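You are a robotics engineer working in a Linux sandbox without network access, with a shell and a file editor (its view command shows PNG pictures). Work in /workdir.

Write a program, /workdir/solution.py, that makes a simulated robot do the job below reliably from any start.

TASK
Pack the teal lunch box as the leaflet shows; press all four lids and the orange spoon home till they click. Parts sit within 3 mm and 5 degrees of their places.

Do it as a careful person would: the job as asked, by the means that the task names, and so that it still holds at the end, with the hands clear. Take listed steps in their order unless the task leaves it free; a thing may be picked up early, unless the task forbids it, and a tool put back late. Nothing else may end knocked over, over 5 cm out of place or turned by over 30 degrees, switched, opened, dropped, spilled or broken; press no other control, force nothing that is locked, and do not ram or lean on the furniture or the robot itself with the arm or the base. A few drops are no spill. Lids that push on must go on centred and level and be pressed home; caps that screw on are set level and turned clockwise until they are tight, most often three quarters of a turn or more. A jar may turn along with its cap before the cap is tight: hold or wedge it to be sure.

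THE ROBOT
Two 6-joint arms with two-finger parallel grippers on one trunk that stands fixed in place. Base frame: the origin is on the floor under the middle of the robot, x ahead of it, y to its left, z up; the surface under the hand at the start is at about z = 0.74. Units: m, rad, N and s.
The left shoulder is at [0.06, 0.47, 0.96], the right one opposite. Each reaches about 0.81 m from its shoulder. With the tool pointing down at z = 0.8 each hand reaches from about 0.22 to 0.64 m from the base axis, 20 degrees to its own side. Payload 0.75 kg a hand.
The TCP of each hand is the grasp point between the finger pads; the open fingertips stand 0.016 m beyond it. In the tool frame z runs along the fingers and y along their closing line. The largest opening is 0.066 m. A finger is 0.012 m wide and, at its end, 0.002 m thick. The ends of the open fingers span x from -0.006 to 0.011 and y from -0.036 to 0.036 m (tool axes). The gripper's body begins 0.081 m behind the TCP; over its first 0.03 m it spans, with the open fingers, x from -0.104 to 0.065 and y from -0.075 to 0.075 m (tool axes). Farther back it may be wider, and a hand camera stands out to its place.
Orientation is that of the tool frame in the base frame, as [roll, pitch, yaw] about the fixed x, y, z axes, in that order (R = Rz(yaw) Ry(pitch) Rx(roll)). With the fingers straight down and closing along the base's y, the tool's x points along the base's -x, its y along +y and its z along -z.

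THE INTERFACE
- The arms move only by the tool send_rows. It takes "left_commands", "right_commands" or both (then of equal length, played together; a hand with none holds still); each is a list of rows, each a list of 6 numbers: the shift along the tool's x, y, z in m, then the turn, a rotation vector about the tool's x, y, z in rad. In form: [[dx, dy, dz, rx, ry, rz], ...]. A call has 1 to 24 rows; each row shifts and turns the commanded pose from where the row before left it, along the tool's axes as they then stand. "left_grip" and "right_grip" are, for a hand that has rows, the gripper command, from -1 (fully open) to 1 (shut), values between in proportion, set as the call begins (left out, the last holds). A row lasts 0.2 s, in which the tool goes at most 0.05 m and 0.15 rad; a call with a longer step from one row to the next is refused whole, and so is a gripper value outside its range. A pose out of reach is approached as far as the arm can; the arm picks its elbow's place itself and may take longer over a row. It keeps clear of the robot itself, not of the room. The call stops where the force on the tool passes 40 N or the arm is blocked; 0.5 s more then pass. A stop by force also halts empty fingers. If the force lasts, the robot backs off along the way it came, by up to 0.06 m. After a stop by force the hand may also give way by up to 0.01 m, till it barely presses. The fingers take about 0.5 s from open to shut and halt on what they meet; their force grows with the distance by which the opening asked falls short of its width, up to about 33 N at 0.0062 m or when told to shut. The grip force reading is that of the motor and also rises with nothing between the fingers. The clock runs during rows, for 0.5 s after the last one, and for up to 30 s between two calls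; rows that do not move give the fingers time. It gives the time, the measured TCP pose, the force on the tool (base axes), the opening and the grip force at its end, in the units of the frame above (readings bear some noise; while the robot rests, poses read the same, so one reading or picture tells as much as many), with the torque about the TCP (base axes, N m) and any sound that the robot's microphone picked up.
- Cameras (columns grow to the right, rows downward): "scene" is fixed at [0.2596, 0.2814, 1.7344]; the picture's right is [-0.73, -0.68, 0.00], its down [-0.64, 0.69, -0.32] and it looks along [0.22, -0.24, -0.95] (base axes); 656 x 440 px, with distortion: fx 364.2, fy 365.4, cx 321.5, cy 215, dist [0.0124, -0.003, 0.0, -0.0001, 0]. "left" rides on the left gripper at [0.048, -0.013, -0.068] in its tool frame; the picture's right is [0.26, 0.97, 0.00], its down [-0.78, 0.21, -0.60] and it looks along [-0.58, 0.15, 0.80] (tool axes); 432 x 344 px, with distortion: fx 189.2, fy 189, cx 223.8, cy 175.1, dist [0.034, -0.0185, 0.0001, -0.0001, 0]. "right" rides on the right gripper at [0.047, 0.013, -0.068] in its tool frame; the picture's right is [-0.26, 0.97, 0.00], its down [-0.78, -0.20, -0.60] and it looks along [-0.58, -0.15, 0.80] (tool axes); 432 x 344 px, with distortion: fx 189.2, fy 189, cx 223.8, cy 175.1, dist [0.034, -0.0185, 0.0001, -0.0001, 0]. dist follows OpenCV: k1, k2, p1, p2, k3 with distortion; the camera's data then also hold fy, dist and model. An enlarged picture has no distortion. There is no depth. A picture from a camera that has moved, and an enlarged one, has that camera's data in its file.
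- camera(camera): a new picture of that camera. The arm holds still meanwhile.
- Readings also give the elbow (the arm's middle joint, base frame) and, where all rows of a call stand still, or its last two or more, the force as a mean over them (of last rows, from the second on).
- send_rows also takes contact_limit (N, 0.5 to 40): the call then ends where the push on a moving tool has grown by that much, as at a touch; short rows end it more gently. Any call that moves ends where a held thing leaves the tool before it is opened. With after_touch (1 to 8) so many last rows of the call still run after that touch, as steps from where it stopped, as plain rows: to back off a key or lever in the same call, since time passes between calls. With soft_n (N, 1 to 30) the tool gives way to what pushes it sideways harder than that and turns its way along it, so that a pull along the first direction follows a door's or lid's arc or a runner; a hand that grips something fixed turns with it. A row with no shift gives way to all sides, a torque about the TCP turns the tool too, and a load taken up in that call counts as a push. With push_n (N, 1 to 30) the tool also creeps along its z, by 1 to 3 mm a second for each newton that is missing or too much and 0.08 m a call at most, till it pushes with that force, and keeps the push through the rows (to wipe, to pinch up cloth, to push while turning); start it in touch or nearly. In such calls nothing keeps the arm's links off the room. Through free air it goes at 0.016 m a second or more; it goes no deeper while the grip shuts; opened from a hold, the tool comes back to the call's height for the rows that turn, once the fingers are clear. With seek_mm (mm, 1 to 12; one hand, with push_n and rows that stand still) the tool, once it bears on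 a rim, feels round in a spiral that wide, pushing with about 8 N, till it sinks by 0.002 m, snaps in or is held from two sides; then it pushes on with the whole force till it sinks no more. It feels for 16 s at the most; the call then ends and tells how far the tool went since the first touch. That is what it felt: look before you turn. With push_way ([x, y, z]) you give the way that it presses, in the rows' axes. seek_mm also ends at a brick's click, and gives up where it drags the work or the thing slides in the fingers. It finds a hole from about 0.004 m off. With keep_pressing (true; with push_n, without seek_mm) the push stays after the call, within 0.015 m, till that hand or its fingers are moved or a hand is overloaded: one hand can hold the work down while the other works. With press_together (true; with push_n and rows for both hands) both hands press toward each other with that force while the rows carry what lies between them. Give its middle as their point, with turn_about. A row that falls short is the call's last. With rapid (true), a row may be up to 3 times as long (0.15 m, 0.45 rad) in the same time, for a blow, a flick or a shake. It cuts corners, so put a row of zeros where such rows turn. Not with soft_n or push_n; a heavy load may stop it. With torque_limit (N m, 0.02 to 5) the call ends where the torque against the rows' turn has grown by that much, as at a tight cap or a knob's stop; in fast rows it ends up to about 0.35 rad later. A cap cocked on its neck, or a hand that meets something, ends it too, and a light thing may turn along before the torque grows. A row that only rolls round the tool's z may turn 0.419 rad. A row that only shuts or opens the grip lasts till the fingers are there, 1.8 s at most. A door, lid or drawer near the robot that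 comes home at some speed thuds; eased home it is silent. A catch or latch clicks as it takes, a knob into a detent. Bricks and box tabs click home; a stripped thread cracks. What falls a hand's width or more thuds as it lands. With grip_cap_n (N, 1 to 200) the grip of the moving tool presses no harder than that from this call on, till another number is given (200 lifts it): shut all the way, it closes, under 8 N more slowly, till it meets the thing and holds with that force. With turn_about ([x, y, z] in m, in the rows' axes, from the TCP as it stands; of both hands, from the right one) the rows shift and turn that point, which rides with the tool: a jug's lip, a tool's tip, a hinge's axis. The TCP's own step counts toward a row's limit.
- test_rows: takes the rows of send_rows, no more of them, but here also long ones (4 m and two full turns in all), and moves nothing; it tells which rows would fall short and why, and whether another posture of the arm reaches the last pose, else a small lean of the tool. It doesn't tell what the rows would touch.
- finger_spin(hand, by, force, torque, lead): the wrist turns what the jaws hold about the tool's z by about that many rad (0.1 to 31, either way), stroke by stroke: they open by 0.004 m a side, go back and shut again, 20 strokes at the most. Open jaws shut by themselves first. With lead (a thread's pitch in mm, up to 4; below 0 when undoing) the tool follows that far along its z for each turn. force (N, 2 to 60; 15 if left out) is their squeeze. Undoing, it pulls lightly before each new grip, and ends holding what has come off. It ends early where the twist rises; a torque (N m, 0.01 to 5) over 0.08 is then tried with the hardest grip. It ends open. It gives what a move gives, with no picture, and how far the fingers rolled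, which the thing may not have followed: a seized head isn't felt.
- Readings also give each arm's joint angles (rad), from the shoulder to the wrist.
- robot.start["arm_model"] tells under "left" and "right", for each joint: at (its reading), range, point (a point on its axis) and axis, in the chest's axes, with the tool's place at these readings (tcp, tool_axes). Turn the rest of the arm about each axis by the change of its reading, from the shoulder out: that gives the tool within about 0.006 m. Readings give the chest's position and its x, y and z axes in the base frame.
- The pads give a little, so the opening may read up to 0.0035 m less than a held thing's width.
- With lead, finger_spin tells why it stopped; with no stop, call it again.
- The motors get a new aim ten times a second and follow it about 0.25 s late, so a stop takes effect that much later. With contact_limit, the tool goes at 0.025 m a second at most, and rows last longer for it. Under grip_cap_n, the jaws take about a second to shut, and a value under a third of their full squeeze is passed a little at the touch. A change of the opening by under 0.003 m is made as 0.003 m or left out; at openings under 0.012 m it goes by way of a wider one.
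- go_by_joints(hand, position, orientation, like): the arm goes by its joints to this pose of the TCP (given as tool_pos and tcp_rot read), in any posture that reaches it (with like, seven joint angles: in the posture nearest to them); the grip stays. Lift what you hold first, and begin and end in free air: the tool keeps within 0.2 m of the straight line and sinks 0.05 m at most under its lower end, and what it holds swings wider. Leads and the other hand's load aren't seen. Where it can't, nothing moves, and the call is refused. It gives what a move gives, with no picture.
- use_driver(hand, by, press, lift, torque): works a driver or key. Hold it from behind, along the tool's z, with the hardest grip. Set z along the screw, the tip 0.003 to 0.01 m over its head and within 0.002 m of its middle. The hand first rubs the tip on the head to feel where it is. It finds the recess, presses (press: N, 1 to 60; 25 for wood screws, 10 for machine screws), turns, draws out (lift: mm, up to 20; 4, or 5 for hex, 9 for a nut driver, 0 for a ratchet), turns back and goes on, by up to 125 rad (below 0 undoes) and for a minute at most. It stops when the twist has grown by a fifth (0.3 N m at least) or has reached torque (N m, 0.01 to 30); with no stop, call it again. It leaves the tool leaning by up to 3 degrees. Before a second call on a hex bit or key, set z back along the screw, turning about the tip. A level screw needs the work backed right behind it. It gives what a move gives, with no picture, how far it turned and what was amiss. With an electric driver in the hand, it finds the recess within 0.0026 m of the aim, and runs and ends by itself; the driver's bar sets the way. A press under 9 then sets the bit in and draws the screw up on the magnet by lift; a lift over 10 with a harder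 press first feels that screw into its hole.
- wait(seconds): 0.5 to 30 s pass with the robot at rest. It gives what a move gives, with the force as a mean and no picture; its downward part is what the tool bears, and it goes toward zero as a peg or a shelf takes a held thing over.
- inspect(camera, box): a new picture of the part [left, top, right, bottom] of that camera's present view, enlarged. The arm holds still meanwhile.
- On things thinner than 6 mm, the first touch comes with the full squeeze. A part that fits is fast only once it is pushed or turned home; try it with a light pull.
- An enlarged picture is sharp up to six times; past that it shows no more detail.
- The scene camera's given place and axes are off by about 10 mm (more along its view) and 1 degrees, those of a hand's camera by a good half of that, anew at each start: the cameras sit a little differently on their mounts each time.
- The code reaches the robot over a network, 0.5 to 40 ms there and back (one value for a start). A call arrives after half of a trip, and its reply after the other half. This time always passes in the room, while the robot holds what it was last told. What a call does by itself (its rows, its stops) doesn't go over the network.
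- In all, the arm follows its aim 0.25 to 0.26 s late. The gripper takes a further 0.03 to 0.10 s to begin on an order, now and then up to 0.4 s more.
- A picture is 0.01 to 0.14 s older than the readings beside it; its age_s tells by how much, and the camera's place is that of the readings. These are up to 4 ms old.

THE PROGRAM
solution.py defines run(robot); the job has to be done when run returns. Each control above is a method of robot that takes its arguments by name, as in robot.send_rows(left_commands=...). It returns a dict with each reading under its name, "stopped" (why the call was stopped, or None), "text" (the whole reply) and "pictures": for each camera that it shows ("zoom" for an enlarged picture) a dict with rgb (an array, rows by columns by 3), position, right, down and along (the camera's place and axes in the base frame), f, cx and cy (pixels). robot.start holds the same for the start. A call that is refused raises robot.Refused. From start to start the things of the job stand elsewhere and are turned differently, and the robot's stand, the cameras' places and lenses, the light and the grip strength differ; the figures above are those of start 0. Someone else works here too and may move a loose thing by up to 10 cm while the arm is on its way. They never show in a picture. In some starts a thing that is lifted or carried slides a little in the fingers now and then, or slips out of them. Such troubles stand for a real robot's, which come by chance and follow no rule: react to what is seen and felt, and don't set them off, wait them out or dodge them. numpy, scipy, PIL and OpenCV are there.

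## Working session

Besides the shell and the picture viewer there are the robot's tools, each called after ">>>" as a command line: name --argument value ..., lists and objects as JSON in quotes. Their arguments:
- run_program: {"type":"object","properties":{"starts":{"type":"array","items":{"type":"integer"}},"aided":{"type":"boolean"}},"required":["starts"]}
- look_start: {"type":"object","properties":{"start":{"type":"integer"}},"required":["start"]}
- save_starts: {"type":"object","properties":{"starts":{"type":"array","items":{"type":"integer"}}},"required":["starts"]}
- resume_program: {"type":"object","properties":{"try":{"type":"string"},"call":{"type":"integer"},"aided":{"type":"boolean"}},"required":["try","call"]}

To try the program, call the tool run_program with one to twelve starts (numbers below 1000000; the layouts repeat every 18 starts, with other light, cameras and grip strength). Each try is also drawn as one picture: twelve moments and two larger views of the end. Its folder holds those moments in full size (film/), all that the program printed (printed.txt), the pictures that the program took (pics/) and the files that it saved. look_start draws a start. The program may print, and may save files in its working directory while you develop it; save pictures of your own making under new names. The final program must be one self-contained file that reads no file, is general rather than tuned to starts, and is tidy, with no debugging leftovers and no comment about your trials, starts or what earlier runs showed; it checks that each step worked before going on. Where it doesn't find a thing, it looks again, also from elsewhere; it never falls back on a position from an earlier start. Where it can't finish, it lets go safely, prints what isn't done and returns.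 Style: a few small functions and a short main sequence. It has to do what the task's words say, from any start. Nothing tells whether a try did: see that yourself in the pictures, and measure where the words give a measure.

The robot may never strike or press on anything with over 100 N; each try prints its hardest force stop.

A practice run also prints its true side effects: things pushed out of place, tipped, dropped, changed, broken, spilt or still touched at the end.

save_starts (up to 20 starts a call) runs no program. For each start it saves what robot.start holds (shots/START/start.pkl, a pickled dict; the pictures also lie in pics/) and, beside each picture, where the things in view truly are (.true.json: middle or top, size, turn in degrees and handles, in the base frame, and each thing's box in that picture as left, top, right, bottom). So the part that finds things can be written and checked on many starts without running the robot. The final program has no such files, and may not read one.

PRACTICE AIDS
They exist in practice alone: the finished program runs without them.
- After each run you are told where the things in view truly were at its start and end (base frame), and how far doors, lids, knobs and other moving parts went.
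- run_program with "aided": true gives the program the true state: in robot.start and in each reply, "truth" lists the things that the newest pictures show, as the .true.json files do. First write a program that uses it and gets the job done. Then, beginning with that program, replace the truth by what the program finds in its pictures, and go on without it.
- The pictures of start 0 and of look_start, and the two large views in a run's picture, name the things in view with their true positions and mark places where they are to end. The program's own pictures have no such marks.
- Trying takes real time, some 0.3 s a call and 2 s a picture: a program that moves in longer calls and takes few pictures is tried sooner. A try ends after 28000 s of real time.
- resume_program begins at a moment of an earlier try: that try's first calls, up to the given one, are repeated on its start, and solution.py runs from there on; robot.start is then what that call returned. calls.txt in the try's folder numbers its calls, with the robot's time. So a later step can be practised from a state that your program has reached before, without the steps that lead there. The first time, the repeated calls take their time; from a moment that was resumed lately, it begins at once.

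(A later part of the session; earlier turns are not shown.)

View /workdir/pics/a.png

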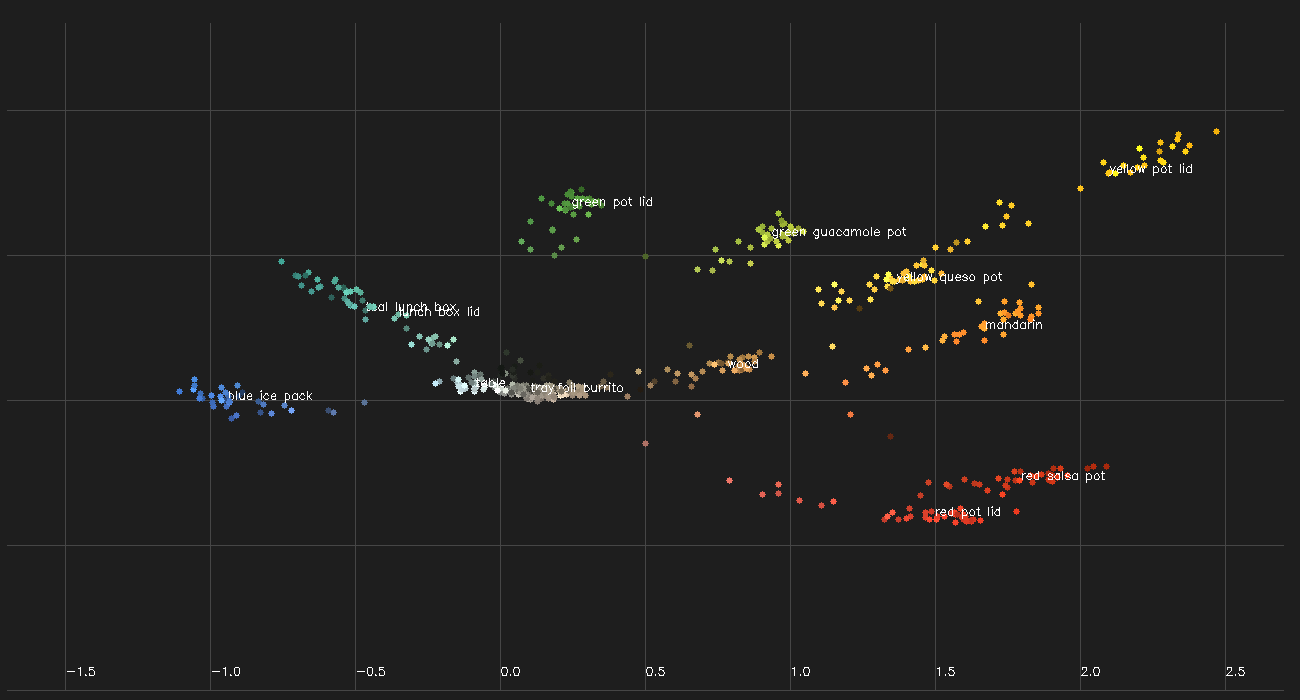

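```bash
cd /workdir; ls -la src dev; cat src/10_basics.py src/20_arm.py
```

```text
dev:
total 22828
drwxr-xr-x 2 agent agent     4096 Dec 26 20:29 .
drwxr-xr-x 8 agent agent     4096 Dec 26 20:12 ..
-rw-r--r-- 1 agent agent      532 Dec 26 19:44 a1.py
-rw-r--r-- 1 agent agent      499 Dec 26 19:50 a2.py
-rw-r--r-- 1 agent agent     1094 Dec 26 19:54 cams5.pkl
-rw-r--r-- 1 agent agent     1128 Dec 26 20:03 cams5b.pkl
-rw-r--r-- 1 agent agent      762 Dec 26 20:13 cams5c.pkl
-rw-r--r-- 1 agent agent     2420 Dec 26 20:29 cams8.pkl
-rw-r--r-- 1 agent agent      862 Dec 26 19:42 e1.py
-rw-r--r-- 1 agent agent     1111 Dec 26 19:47 e2.py
-rw-r--r-- 1 agent agent     3981 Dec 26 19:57 e3.py
-rw-r--r-- 1 agent agent     2254 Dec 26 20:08 e4.py
-rw-r--r-- 1 agent agent     2186 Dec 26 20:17 e5.py
-rw-r--r-- 1 agent agent     1498 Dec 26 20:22 e6.py
-rw-r--r-- 1 agent agent     5524 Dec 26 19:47 explib.py
-rw-r--r-- 1 agent agent 23190386 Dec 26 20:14 fingersets.pkl
-rw-r--r-- 1 agent agent      959 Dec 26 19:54 g1.py
-rw-r--r-- 1 agent agent     2688 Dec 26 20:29 g10.py
-rw-r--r-- 1 agent agent      678 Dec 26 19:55 g2.py
-rw-r--r-- 1 agent agent     1391 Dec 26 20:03 g3.py
-rw-r--r-- 1 agent agent     1050 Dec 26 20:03 g4.py
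-rw-r--r-- 1 agent agent      888 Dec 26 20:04 g5.py
-rw-r--r-- 1 agent agent      717 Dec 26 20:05 g6.py
-rw-r--r-- 1 agent agent     1774 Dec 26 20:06 g7.py
-rw-r--r-- 1 agent agent     1615 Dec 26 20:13 g8.py
-rw-r--r-- 1 agent agent     2762 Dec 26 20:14 g9.py
-rw-r--r-- 1 agent agent      233 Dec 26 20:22 k.py
-rw-r--r-- 1 agent agent     2508 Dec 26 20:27 leaf.py
-rw-r--r-- 1 agent agent      989 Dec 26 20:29 old_colour.py
-rw-r--r-- 1 agent agent     9636 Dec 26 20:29 old_vision.py
-rw-r--r-- 1 agent agent     1464 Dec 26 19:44 ortho.py
-rw-r--r-- 1 agent agent      987 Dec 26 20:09 rec.py
-rw-r--r-- 1 agent agent    32675 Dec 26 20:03 rows6.pkl
-rw-r--r-- 1 agent agent     1276 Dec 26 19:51 sheet.py
-rw-r--r-- 1 agent agent     4842 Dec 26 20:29 v.py

src:
total 36
drwxr-xr-x 2 agent agent 4096 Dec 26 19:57 .
drwxr-xr-x 8 agent agent 4096 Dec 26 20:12 ..
-rw-r--r-- 1 agent agent 1352 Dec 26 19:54 10_basics.py
-rw-r--r-- 1 agent agent 5940 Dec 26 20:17 20_arm.py
-rw-r--r-- 1 agent agent 9636 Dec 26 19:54 30_vision.py
-rw-r--r-- 1 agent agent  989 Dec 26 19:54 35_colour.py
import cv2
import numpy as np
from scipy.spatial import ConvexHull
from scipy.spatial.transform import Rotation

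MM = 0.001
DEG = np.pi / 180
inv = np.linalg.inv
norm = np.linalg.norm


# ---------------------------------------------------------------- poses

def turn(vector):
    return Rotation.from_rotvec(vector).as_matrix()


def turn_vector(matrix):
    return Rotation.from_matrix(matrix).as_rotvec()


def pose(position=(0, 0, 0), rotation=np.eye(3)):
    matrix = np.eye(4)
    matrix[:3, :3], matrix[:3, 3] = rotation, position
    return matrix


def flat(x, y, z, yaw=0.0):
    return pose((x, y, z), turn((0, 0, yaw)))


def yaw_of(matrix):
    return np.arctan2(matrix[1, 0] - matrix[0, 1], matrix[0, 0] + matrix[1, 1])


def wrap(angle, period=2 * np.pi):
    return (angle + period / 2) % period - period / 2


def apply(matrix, points):
    return np.asarray(points) @ matrix[:3, :3].T + matrix[:3, 3]


def offset(a, b):
    """Shift and turn, in the outer axes, that lead from pose a to pose b."""
    return np.r_[b[:3, 3] - a[:3, 3], turn_vector(b[:3, :3] @ a[:3, :3].T)]


def moved(a, step):
    return pose(a[:3, 3] + step[:3], turn(step[3:]) @ a[:3, :3])


def spread(*values):
    """Standard deviations given as three in mm and three in degrees, in m and rad."""
    return np.array(values, float) * np.repeat([MM, DEG], 3)


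# ---------------------------------------------------------------- moving an arm

def about_y(angle):
    c, s = np.cos(angle), np.sin(angle)
    return np.array([[c, 0, s], [0, 1, 0], [-s, 0, c]])


def about_z(angle):
    c, s = np.cos(angle), np.sin(angle)
    return np.array([[c, -s, 0], [s, c, 0], [0, 0, 1]])


def pointing(yaw, lean=0.0):
    """Fingers down, camera toward the robot at yaw 0; a positive lean tips the fingers toward the camera's side."""
    return about_z(yaw) @ about_y(np.pi + lean)


class Arm:
    """Kinematics of one arm, and moves that allow for the sag and friction of its joints. Poses are as read."""

    def __init__(self, robot, side):
        self.robot, self.side = robot, side
        self.sign = 1 if side == "right" else -1
        model = robot.start["arm_model"][side]
        shoulder, elbow, wrist = np.array(model["point"])[[1, 3, 5]]
        self.shoulder = shoulder + robot.start["chest position"]
        self.upper, self.fore, self.hand_length = norm(elbow - shoulder), norm(wrist - elbow), norm(model["tcp"] - wrist)
        self.bend = np.arctan2(norm((elbow - shoulder)[:2]), (elbow - shoulder)[2]) - model["at"][1]
        self.limits = np.array(model["range"])[[0, 1, 3, 4, 5, 6]].T
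        self.lag_falling = np.array([-6, -25, -2, -6, -13, -6]) * 1e-3
        self.lag_rising = np.array([6, 0, 18, 6, -5, 6]) * 1e-3
        self.note(robot.start)
        self.command = self.read.copy()

    def note(self, reply):
        self.reply = reply
        self.read = pose(reply[self.side + "_tool_pos"], Rotation.from_euler("xyz", reply[self.side + "_tcp_rot"]).as_matrix())
        self.q = self.solve(self.read)
        self.width = reply[self.side + "_grip_width"]

    def solve(self, tool):
        """Joint angles for a tool pose, with the arm stretched toward it if it is too far."""
        to_wrist = tool[:3, 3] - self.hand_length * tool[:3, 2] - self.shoulder
        heading, distance = np.arctan2(to_wrist[1], to_wrist[0]), norm(to_wrist)
        slope = np.arctan2(norm(to_wrist[:2]), to_wrist[2])
        upper, fore = (np.arccos(np.clip((a * a + distance ** 2 - b * b) / (2 * a * distance), -1, 1))
                       for a, b in ((self.upper, self.fore), (self.fore, self.upper)))
        m = (about_z(heading) @ about_y(slope + fore)).T @ tool[:3, :3]
        return np.array([self.sign * heading, slope - upper - self.bend, upper + fore + self.bend,
                         self.sign * np.arctan2(m[1, 2], m[0, 2]), np.arccos(np.clip(m[2, 2], -1, 1)),
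                         self.sign * np.arctan2(m[2, 1], -m[2, 0])])

    def forward(self, q):
        base = about_z(self.sign * q[0])
        fore = base @ about_y(q[1] + q[2])
        tool = fore @ about_z(self.sign * q[3]) @ about_y(q[4]) @ about_z(self.sign * q[5])
        upper = base @ about_y(q[1] + self.bend)
        return pose(self.shoulder + self.upper * upper[:, 2] + self.fore * fore[:, 2] + self.hand_length * tool[:, 2], tool)

    def slack(self, tool):
        """How far (rad) the joints stay from their ends and from a stretched arm at this pose."""
        q = self.solve(tool)
        return min((q - self.limits[0]).min(), (self.limits[1] - q).min(), (q[2] - self.bend - 0.12) / 2, q[4] - 0.15)

    def way(self, goal, speed):
        """Joint angles, row by row, that take the tool to goal on a straight line where the arm allows."""
        start, end = self.q, self.solve(goal)
        shift = goal[:3, 3] - self.read[:3, 3]
        count = int(max(1, np.ceil(norm(shift) / (0.2 * speed)), np.ceil(norm((end - start)[3:]) / 0.12)))
        way = []
        for share in np.arange(1, count + 1) / count:
            q = start + share * (end - start)
            straight = pose(self.read[:3, 3] + share * shift, self.forward(q)[:3, :3])
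            way.append(self.solve(straight) if self.slack(straight) > 0.03 else q)
        return way

    def send(self, commands, **options):
        """Sends the tool through these commanded poses."""
        rows, poses = [], []
        for target in commands:
            step = offset(self.command, target)
            parts = int(max(1, np.ceil(norm(step[:3]) / 0.048), np.ceil(norm(step[3:]) / 0.145)))
            for _ in range(parts):
                axes = self.command[:3, :3]
                rows.append(np.r_[step[:3] @ axes, step[3:] @ axes].__truediv__(parts).tolist())
                self.command = moved(self.command, step / parts)
        for first in range(0, len(rows), 24):
            self.note(self.robot.send_rows(**{self.side + "_commands": rows[first:first + 24]}, **options))
            if self.reply["stopped"]:
                break
        return self.reply

    def go(self, goal, speed=0.2, rest=0, learn=True, **options):
        """One move toward goal. Each joint is led by the lag that it last showed when turning that way."""
        start, before, commands = self.q, self.q, []
        lag, way = self.solve(self.command) - self.q, np.zeros(6)
        for q in self.way(goal, speed):
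            way = np.where(np.abs(q - before) > 6e-4, np.sign(q - before), way)
            lag = np.select([way > 0, way < 0], [self.lag_rising, self.lag_falling], lag)
            commands.append(self.forward(np.clip(q + lag, self.limits[0] + 0.01, self.limits[1] - 0.01)))
            before = np.where(np.abs(q - before) > 6e-4, q, before)
        self.send(commands + commands[-1:] * rest, **options)
        if learn and not self.reply["stopped"]:
            self.learn(way * (np.abs(self.q - start) > 8e-4), np.abs(self.q - start)[:5].max() > 0.06)

    def learn(self, way, far):
        lag = self.solve(self.command) - self.q
        change = np.select([way > 0, way < 0], [lag - self.lag_rising, lag - self.lag_falling], 0)
        self.lag_rising = np.maximum(self.lag_rising + change * (far | (way > 0)), lag)
        self.lag_falling = np.minimum(self.lag_falling + change * (far | (way < 0)), lag)
```

```bash
cd /workdir; cat src/30_vision.py src/35_colour.py; cat dev/rec.py dev/sheet.py dev/v.py
```

```text
# ---------------------------------------------------------------- fitting shapes to pictures

class Frame:
    """A pose, in the room or in a parent frame."""

    def __init__(self, local, parent=None):
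        self.local, self.parent = local, parent

    @property
    def pose(self):
        return self.local if self.parent is None else self.parent.pose @ self.local

    def chain(self):
        return [self] + (self.parent.chain() if self.parent else [])


class Piece:
    """A convex solid or a closed line. Its outline is looked for if it has a colour ("any" for any)."""

    def __init__(self, points, colour=None, solid=True, line=False):
        self.points, self.colour, self.line = np.array(points, float) * MM, colour, line
        self.planes = None
        if solid and not line:
            self.planes = np.unique(ConvexHull(self.points).equations.round(7), axis=0)

    def hides(self, eye, points, margin):
        """Which points lie behind the solid, grown by margin, as seen from eye."""
        normals, heights = self.planes[:, :3], self.planes[:, 3] - margin
        at_eye = normals @ eye + heights
        slope = (points - eye) @ normals.T
        with np.errstate(divide="ignore", invalid="ignore"):
            crossing = -at_eye / slope
        enter = np.where(slope < 0, crossing, 0).max(1)
        leave = np.where(slope > 0, crossing, 1).min(1)
        return enter < np.minimum(leave, 1)


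class Body(Frame):
    def __init__(self, name, pieces, local, parent=None):
        super().__init__(local, parent)
        self.name, self.pieces = name, pieces


class Picture:
    """An undistorted picture and the frame of the camera that took it."""

    def __init__(self, data, camera):
        self.rgb = cv2.GaussianBlur(data["rgb"].astype(np.float32), (0, 0), 0.7)
        self.f, self.centre = data["f"], np.array([data["cx"], data["cy"]])
        self.size = np.array(self.rgb.shape[1::-1])
        self.camera = camera
        self.maps = {}

    def project(self, points):
        local = apply(inv(self.camera.pose), points)
        depth = np.maximum(local[..., 2], 0.005)
        return local[..., :2] / depth[..., None] * self.f + self.centre, depth

    def on_level(self, pixels, height):
        eye = self.camera.pose
        rays = np.c_[(np.atleast_2d(pixels) - self.centre) / self.f, np.ones(len(np.atleast_2d(pixels)))] @ eye[:3, :3].T
        return eye[:3, 3] + rays * ((height - eye[2, 3]) / np.minimum(rays[:, 2], -0.05))[:, None]

    def contains(self, pixels, border=3):
        return ((pixels > border) & (pixels < self.size - 1 - border)).all(-1)

    def map(self, colour):
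        if colour not in self.maps:
            self.maps[colour] = colour_map(self.rgb, colour)
        return self.maps[colour]


def sample(image, pixels):
    flat_pixels = pixels.reshape(len(pixels), -1, 2).astype(np.float32)
    values = cv2.remap(image, flat_pixels, None, cv2.INTER_LINEAR, borderMode=cv2.BORDER_REPLICATE)
    return values.reshape(pixels.shape[:-1] + image.shape[2:])


def outline(picture, body, piece, spacing):
    """Points along a piece's outline (in the body's frame), with the outward normals in the picture."""
    pixels, depth = picture.project(apply(body.pose, piece.points))
    order = np.arange(len(pixels)) if piece.line else cv2.convexHull(pixels.astype(np.float32), returnPoints=False)[:, 0]
    first, second = order, np.roll(order, -1)
    steps = pixels[second] - pixels[first]
    lengths = np.minimum(norm(steps, axis=1), 3000) + 1e-9
    ends = np.cumsum(lengths)
    along = np.arange(spacing / 2, ends[-1], spacing)
    side = np.searchsorted(ends, along)
    a, b = first[side], second[side]
    share = 1 - (ends[side] - along) / lengths[side]
    share = (share * depth[a] / (share * depth[a] + (1 - share) * depth[b]))[:, None]
    normals = steps[side][:, ::-1] * [1, -1] / norm(steps[side], axis=1)[:, None]
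    sound = (depth[a] > 0.005) & (depth[b] > 0.005)
    OUTLINE_TRACE[:] = [a[sound], b[sound], share[sound]]
    return ((1 - share) * piece.points[a] + share * piece.points[b])[sound], normals[sound]


OUTLINE_TRACE = []


def visible(picture, body, piece, points, scene):
    """Which of a piece's points are in the picture and hidden by nothing in the scene."""
    world = apply(body.pose, points)
    seen = picture.contains(picture.project(world)[0])
    eye = picture.camera.pose[:3, 3]
    for other in scene:
        if other is body and piece.planes is None and not piece.line:
            continue
        back = inv(other.pose)
        margin = -0.3 * MM if other is body else getattr(other, "margin", -0.3 * MM)
        for solid in other.pieces:
            if solid is not piece and solid.planes is not None and seen.any():
                seen[seen] = ~solid.hides(apply(back, eye), apply(back, world[seen]), margin)
    return seen


def find_edges(picture, pixels, normals, colour, reach):
    """For each pixel, how far along its normal the likeliest edge lies, and how clear that edge is (0 to 1)."""
    steps = np.arange(-np.ceil(reach) - 3, np.ceil(reach) + 3.1, 0.5)
    across = normals[:, ::-1] * [1, -1]
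    grid = (pixels[:, None, None] + steps[None, :, None, None] * normals[:, None, None]
            + np.array([-1.5, 0, 1.5])[None, None, :, None] * across[:, None, None])
    profile = sample(picture.rgb, grid).mean(2)
    contrast = norm(profile[:, 8:-4] - profile[:, 4:-8], axis=2) / (profile[:, 6:-6].max(2) + 40)
    inner = steps[6:-6]
    clarity = np.clip(contrast / 0.1, 0, 1)
    score = np.sqrt(contrast) * np.exp(-0.5 * (inner / reach) ** 2)
    if colour != "any":
        share = sample(picture.map(colour), grid).mean(2)
        fall = np.clip(share[:, 2:-10] - share[:, 10:-2], 0, 1)
        score, clarity = score * fall, clarity * np.clip(fall * 2 - 0.3, 0, 1)
    peak = (contrast[:, 1:-1] >= contrast[:, :-2]) & (contrast[:, 1:-1] > contrast[:, 2:])
    best = np.argmax(score[:, 1:-1] * peak, 1) + 1
    row = np.arange(len(best))
    low, top, high = (contrast[row, best + k] for k in (-1, 0, 1))
    shift = inner[best] + 0.25 * np.clip((high - low) / np.maximum(2 * top - low - high, 1e-6), -1, 1)
    return shift, clarity[row, best] * peak[row, best - 1] * (clarity[row, best] > 0.3)


def match(picture, body, scene, reach, spacing=5):
    """A body's outline points, their normals, the edge points found for them and their clarity."""
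    found = [(np.zeros((0, 3)), np.zeros((0, 2)), np.zeros((0, 2)), np.zeros(0))]
    for piece in body.pieces:
        if piece.colour is None or (piece.colour == "any" and reach > 4):
            continue
        points, normals = outline(picture, body, piece, spacing)
        seen = visible(picture, body, piece, points, scene)
        if seen.any():
            points, normals = points[seen], normals[seen]
            pixels = picture.project(apply(body.pose, points))[0]
            shift, clarity = find_edges(picture, pixels, normals, piece.colour, reach)
            found.append((points, normals, pixels + normals * shift[:, None], clarity))
    return [np.concatenate(column) for column in zip(*found)]


def misses(picture, body, points, normals, edges):
    world = apply(body.pose, points)
    pixels, depth = picture.project(world)
    return world, pixels, depth, ((pixels - edges) * normals).sum(1)


def fit(sights, free, scene, reaches=(12, 8, 5, 3, 2)):
    """Moves the free frames, a dict of frame: standard deviations, till the bodies fit the pictures.

    sights lists (picture, body) pairs. Returns, for each body, the share and the number of its outline points that lie on edges.
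    """
    frames = list(free)
    priors = [frame.local.copy() for frame in frames]
    stiffness = np.concatenate([1 / np.maximum(free[frame], 1e-7) ** 2 for frame in frames])
    for reach in reaches:
        matches = [match(picture, body, scene, reach) for picture, body in sights]
        for scale in np.array([0.6, 0.4, 0.3]) * reach:
            hessian = np.diag(stiffness)
            gradient = stiffness * np.concatenate([offset(p, frame.local) for p, frame in zip(priors, frames)])
            for (picture, body), (points, normals, edges, clarity) in zip(sights, matches):
                world, pixels, depth, miss = misses(picture, body, points, normals, edges)
                slope = np.c_[normals * picture.f, -((pixels - picture.centre) * normals).sum(1)] / depth[:, None]
                slope = slope @ picture.camera.pose[:3, :3].T
                jacobian = np.zeros((len(miss), 6 * len(frames)))
                for k, frame in enumerate(frames):
                    sign = (frame in body.chain()) - (frame in picture.camera.chain())
                    axes = frame.parent.pose[:3, :3] if frame.parent else np.eye(3)
                    jacobian[:, 6 * k:6 * k + 6] = sign * np.c_[slope @ axes, np.cross(world - frame.pose[:3, 3], slope) @ axes]
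                weight = clarity / (1 + (miss / scale) ** 2) ** 2 / max(1, scale) ** 2
                hessian += jacobian.T @ (jacobian * weight[:, None])
                gradient += jacobian.T @ (weight * miss)
            step = -np.linalg.solve(hessian, gradient)
            for k, frame in enumerate(frames):
                frame.local = moved(frame.local, step[6 * k:6 * k + 6])
    tally = {}
    for (picture, body), (points, normals, edges, clarity) in zip(sights, matches):
        good = (np.abs(misses(picture, body, points, normals, edges)[3]) < 1.2) & (clarity > 0)
        tally[body] = tally.get(body, 0) + np.array([good.sum(), len(good)])
    return {body: (hits / max(count, 1), hits) for body, (hits, count) in tally.items()}


# ---------------------------------------------------------------- colours

COLOURS = {  # ranges of hue (degrees), saturation and brightness
    "teal": ((150, 188), (0.33, 2), (14, 300)),
    "cream": ((15, 75), (0.04, 0.42), (55, 300)),
    "orange": ((10, 38), (0.7, 2), (40, 300)),
    "red": ((-15, 12), (0.5, 2), (25, 300)),
    "yellow": ((35, 58), (0.68, 2), (40, 300)),
    "green": ((62, 140), (0.4, 2), (18, 300)),
    "blue": ((205, 245), (0.5, 2), (25, 300)),
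    "black": ((-400, 400), (-1, 0.6), (-50, 60)),
}


def colour_map(rgb, colour):
    """For each pixel, from 0 to 1, how well it fits the colour."""
    hue, saturation, brightness = cv2.split(cv2.cvtColor(rgb, cv2.COLOR_RGB2HSV))
    result = 1
    for value, (low, high), soft in zip((np.where(hue > 300, hue - 360, hue), saturation, brightness), COLOURS[colour], (8, 0.12, 12)):
        result = result * np.clip(np.minimum(value - low, high - value) / soft + 0.5, 0, 1)
    return result.astype(np.float32)

import pickle, time
np.set_printoptions(precision=2, suppress=True, linewidth=220)
LOG = open('log.txt', 'w')
def say(*a): print(*a, file=LOG, flush=True)
class Tap:
    """records every call"""
    def __init__(s, robot):
        s.r = robot; s.start = robot.start; s.Refused = robot.Refused; s.log = [('start', {}, dict(robot.start), None)]; s.tag = None; s.truth = robot.start.get('truth')
    def __getattr__(s, name):
        def f(**kw):
            r = getattr(s.r, name)(**kw); s.log.append((name, kw, r, s.tag)); s.truth = r.get('truth', s.truth); return r
        return f
    def save(s): pickle.dump(s.log, open('log.pkl', 'wb'))
def extra(r): return {k: v for k, v in r.items() if v is not None and k not in ('text', 'truth', 'pictures', 'chest position', 'chest axes') and not any(w in k for w in ('_tool_pos', '_tcp_rot', '_moment', '_joint an', '_elbow', 'allow'))}
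U = spread(1, 1, 1, 1, 1, 1)

def run(robot):
    R = Tap(robot)
    try: main(R)
    finally: R.save()
import pickle, numpy as np, cv2
def load(run):
    import glob
    return pickle.load(open(glob.glob(f'/workdir/runs/{run:03d}_*/log.pkl')[0], 'rb'))
def pic(L, i): return list(L[i][2]['pictures'].values())[0]
def mosaic(L, i, n):
    ps = [pic(L, i + 1 + k) for k in range(n * n)]
    f = np.mean([p['f'] for p in ps]); p0 = pic(L, i); s = f / p0['f']
    W, H = int(432 * s), int(344 * s); cx, cy = (p0['cx'] + .5) * s - .5, (p0['cy'] + .5) * s - .5
    acc = np.zeros((H, W, 3), np.float32); wt = np.zeros((H, W), np.float32)
    for p in ps:
        k = f / p['f']; M = np.array([[k, 0, cx - k * p['cx']], [0, k, cy - k * p['cy']]])
        acc += cv2.warpAffine(p['rgb'].astype(np.float32), M, (W, H)); wt += cv2.warpAffine(np.ones(p['rgb'].shape[:2], np.float32), M, (W, H))
    q = {k: v for k, v in ps[0].items()}; q.update(f=f, cx=cx, cy=cy, rgb=(acc / np.maximum(wt, 1e-3)[..., None]).astype(np.uint8))
    return q
def sheet(ims, cols, name='/workdir/pics/a.png'):
    h = max(i.shape[0] for i in ims); w = max(i.shape[1] for i in ims); rows = -(-len(ims) // cols)
    S = np.zeros((h * rows, w * cols, 3), np.uint8)
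    for k, im in enumerate(ims): S[h*(k//cols):h*(k//cols)+im.shape[0], w*(k%cols):w*(k%cols)+im.shape[1]] = im
    cv2.imwrite(name, S[..., ::-1])
import sys, glob, pickle
sys.path.insert(0, '/workdir/dev')
from sheet import *
for f in ('src/10_basics', 'dev/old_vision', 'dev/old_colour'): exec(open(f'/workdir/{f}.py').read())
np.set_printoptions(precision=2, suppress=True, linewidth=200)
def given(p): return pose(p['position'], Rotation.from_matrix(np.array([p['right'], p['down'], p['along']]).T).as_matrix())
def undist(p):
    if 'dist' not in p: return p
    K = np.array([[p['f'], 0, p['cx']], [0, p['fy'], p['cy']], [0, 0, 1]]); K2 = K.copy(); K2[1, 1] = p['f']
    m = cv2.initUndistortRectifyMap(K, np.array(p['dist']), None, K2, p['rgb'].shape[1::-1], cv2.CV_32FC1)
    q = dict(p); q['rgb'] = cv2.remap(p['rgb'], *m, cv2.INTER_CUBIC); del q['dist']; return q
def draw(P, bodies, scene, k=1, reach=2, gamma=0.7, crop=None, allp=False):
    im = (255 * (np.clip(P.rgb, 0, 255) / 255) ** gamma).astype(np.uint8)
    im = cv2.resize(im, None, fx=k, fy=k, interpolation=cv2.INTER_CUBIC)
    for b in bodies:
        pts, n, e, c = match(P, b, scene, reach)
        if not len(pts): continue
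        _, px, _, m = misses(P, b, pts, n, e)
        for u, mm, cc in zip(px, m, c):
            col = (0, 255, 0) if cc > 0 and abs(mm) < 0.6 else (255, 255, 0) if cc > 0 and abs(mm) < 1.2 else (255, 0, 0) if cc > 0 else (255, 0, 255)
            cv2.circle(im, tuple(np.round(((u + .5) * k - .5) * 8).astype(int)), 7, col, -1, cv2.LINE_AA, 3)
    return im
def rrect(lx, ly, r, z, n=4):
    a = np.linspace(0, np.pi / 2, n)
    return np.concatenate([np.c_[sx * (lx / 2 - r) + r * np.cos(a + k * np.pi / 2), sy * (ly / 2 - r) + r * np.sin(a + k * np.pi / 2), np.full(n, z)] for k, (sx, sy) in enumerate(((1, 1), (-1, 1), (-1, -1), (1, -1)))])
def circ(r, z, x=0, y=0, n=48):
    a = np.arange(n) * 2 * np.pi / n; return np.c_[x + r * np.cos(a), y + r * np.sin(a), np.full(n, z)]
def cub(x0, x1, y0, y1, z0, z1): return [[x, y, z] for x in (x0, x1) for y in (y0, y1) for z in (z0, z1)]
def refine_geometry(make, prm, keys, views, scene_of=lambda b: [b], reach=2.5, rounds=3, camfree=True):
    """views: (picture, body). Optimises the named parameters and the camera poses."""
    from scipy.optimize import least_squares
    for _ in range(rounds):
        pcs = make(prm); obs = []
        for P, b in views:
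            b.pieces = pcs; o = []
            for k, pc in enumerate(pcs):
                if pc.colour is None: continue
                pts, n = outline(P, b, pc, 4); a, c, s = OUTLINE_TRACE
                seen = visible(P, b, pc, pts, scene_of(b))
                if not seen.any(): continue
                px = P.project(apply(b.pose, pts[seen]))[0]; sh, cl = find_edges(P, px, n[seen], pc.colour, reach); ok = cl > 0
                o.append((k, a[seen][ok], c[seen][ok], s[seen][ok], n[seen][ok], (px + n[seen] * sh[:, None])[ok], cl[ok]))
            obs.append(o)
        cams = list({id(P.camera): P.camera for P, b in views}.values()); c0 = [c.local.copy() for c in cams]
        def res(x):
            pcs = make({**prm, **dict(zip(keys, x))}); out = []
            if camfree:
                for i, c in enumerate(cams): c.local = moved(c0[i], x[len(keys) + 6 * i:][:6] * np.repeat([MM, DEG], 3))
            for (P, b), o in zip(views, obs):
                for k, a, c, s, n, e, cl in o:
                    out.append(((P.project(apply(b.pose, (1 - s) * pcs[k].points[a] + s * pcs[k].points[c]))[0] - e) * n).sum(1) * cl)
            return np.concatenate(out + [x[len(keys):] * 0.05, (x[:len(keys)] - [prm[k] for k in keys]) * 0.3])
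        r = least_squares(res, np.r_[[prm[k] for k in keys], np.zeros(6 * len(cams) * camfree)], loss='cauchy', f_scale=0.5, diff_step=None, x_scale=1.0, max_nfev=12)
        res(r.x); prm.update(zip(keys, r.x))
        print('n', len(r.fun), 'med', np.median(np.abs(r.fun)).round(3), {k: round(float(prm[k]), 2) for k in keys})
    for P, b in views: b.pieces = make(prm)
def ortho(P, T, org, ux, uy, xr, yr, s=6, gamma=0.7, grid=10):
    """plane through org (mm, body frame) with axes ux, uy; picture x right, y up; s px per mm"""
    xs = np.arange(xr[0], xr[1], 1 / s); ys = np.arange(yr[1], yr[0], -1 / s)
    X = np.array(org) + xs[None, :, None] * np.array(ux) + ys[:, None, None] * np.array(uy)
    u = P.project(apply(T, X * MM))[0].astype(np.float32)
    im = cv2.remap(P.rgb, u, None, cv2.INTER_CUBIC); im = (255 * (np.clip(im, 0, 255) / 255) ** gamma).astype(np.uint8)
    for x in range(int(np.ceil(xr[0] / grid) * grid), int(xr[1]), grid):
        c = int(round((x - xr[0]) * s)); im[::6, c] = (255, 255, 0); cv2.putText(im, str(x), (c + 2, 12), 0, 0.4, (255, 255, 255))
    for y in range(int(np.ceil(yr[0] / grid) * grid), int(yr[1]), grid):
        c = min(int(round((yr[1] - y) * s)), len(im) - 1); im[c, ::6] = (255, 255, 0); cv2.putText(im, str(y), (2, c - 2), 0, 0.4, (255, 255, 255))
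    return im
```

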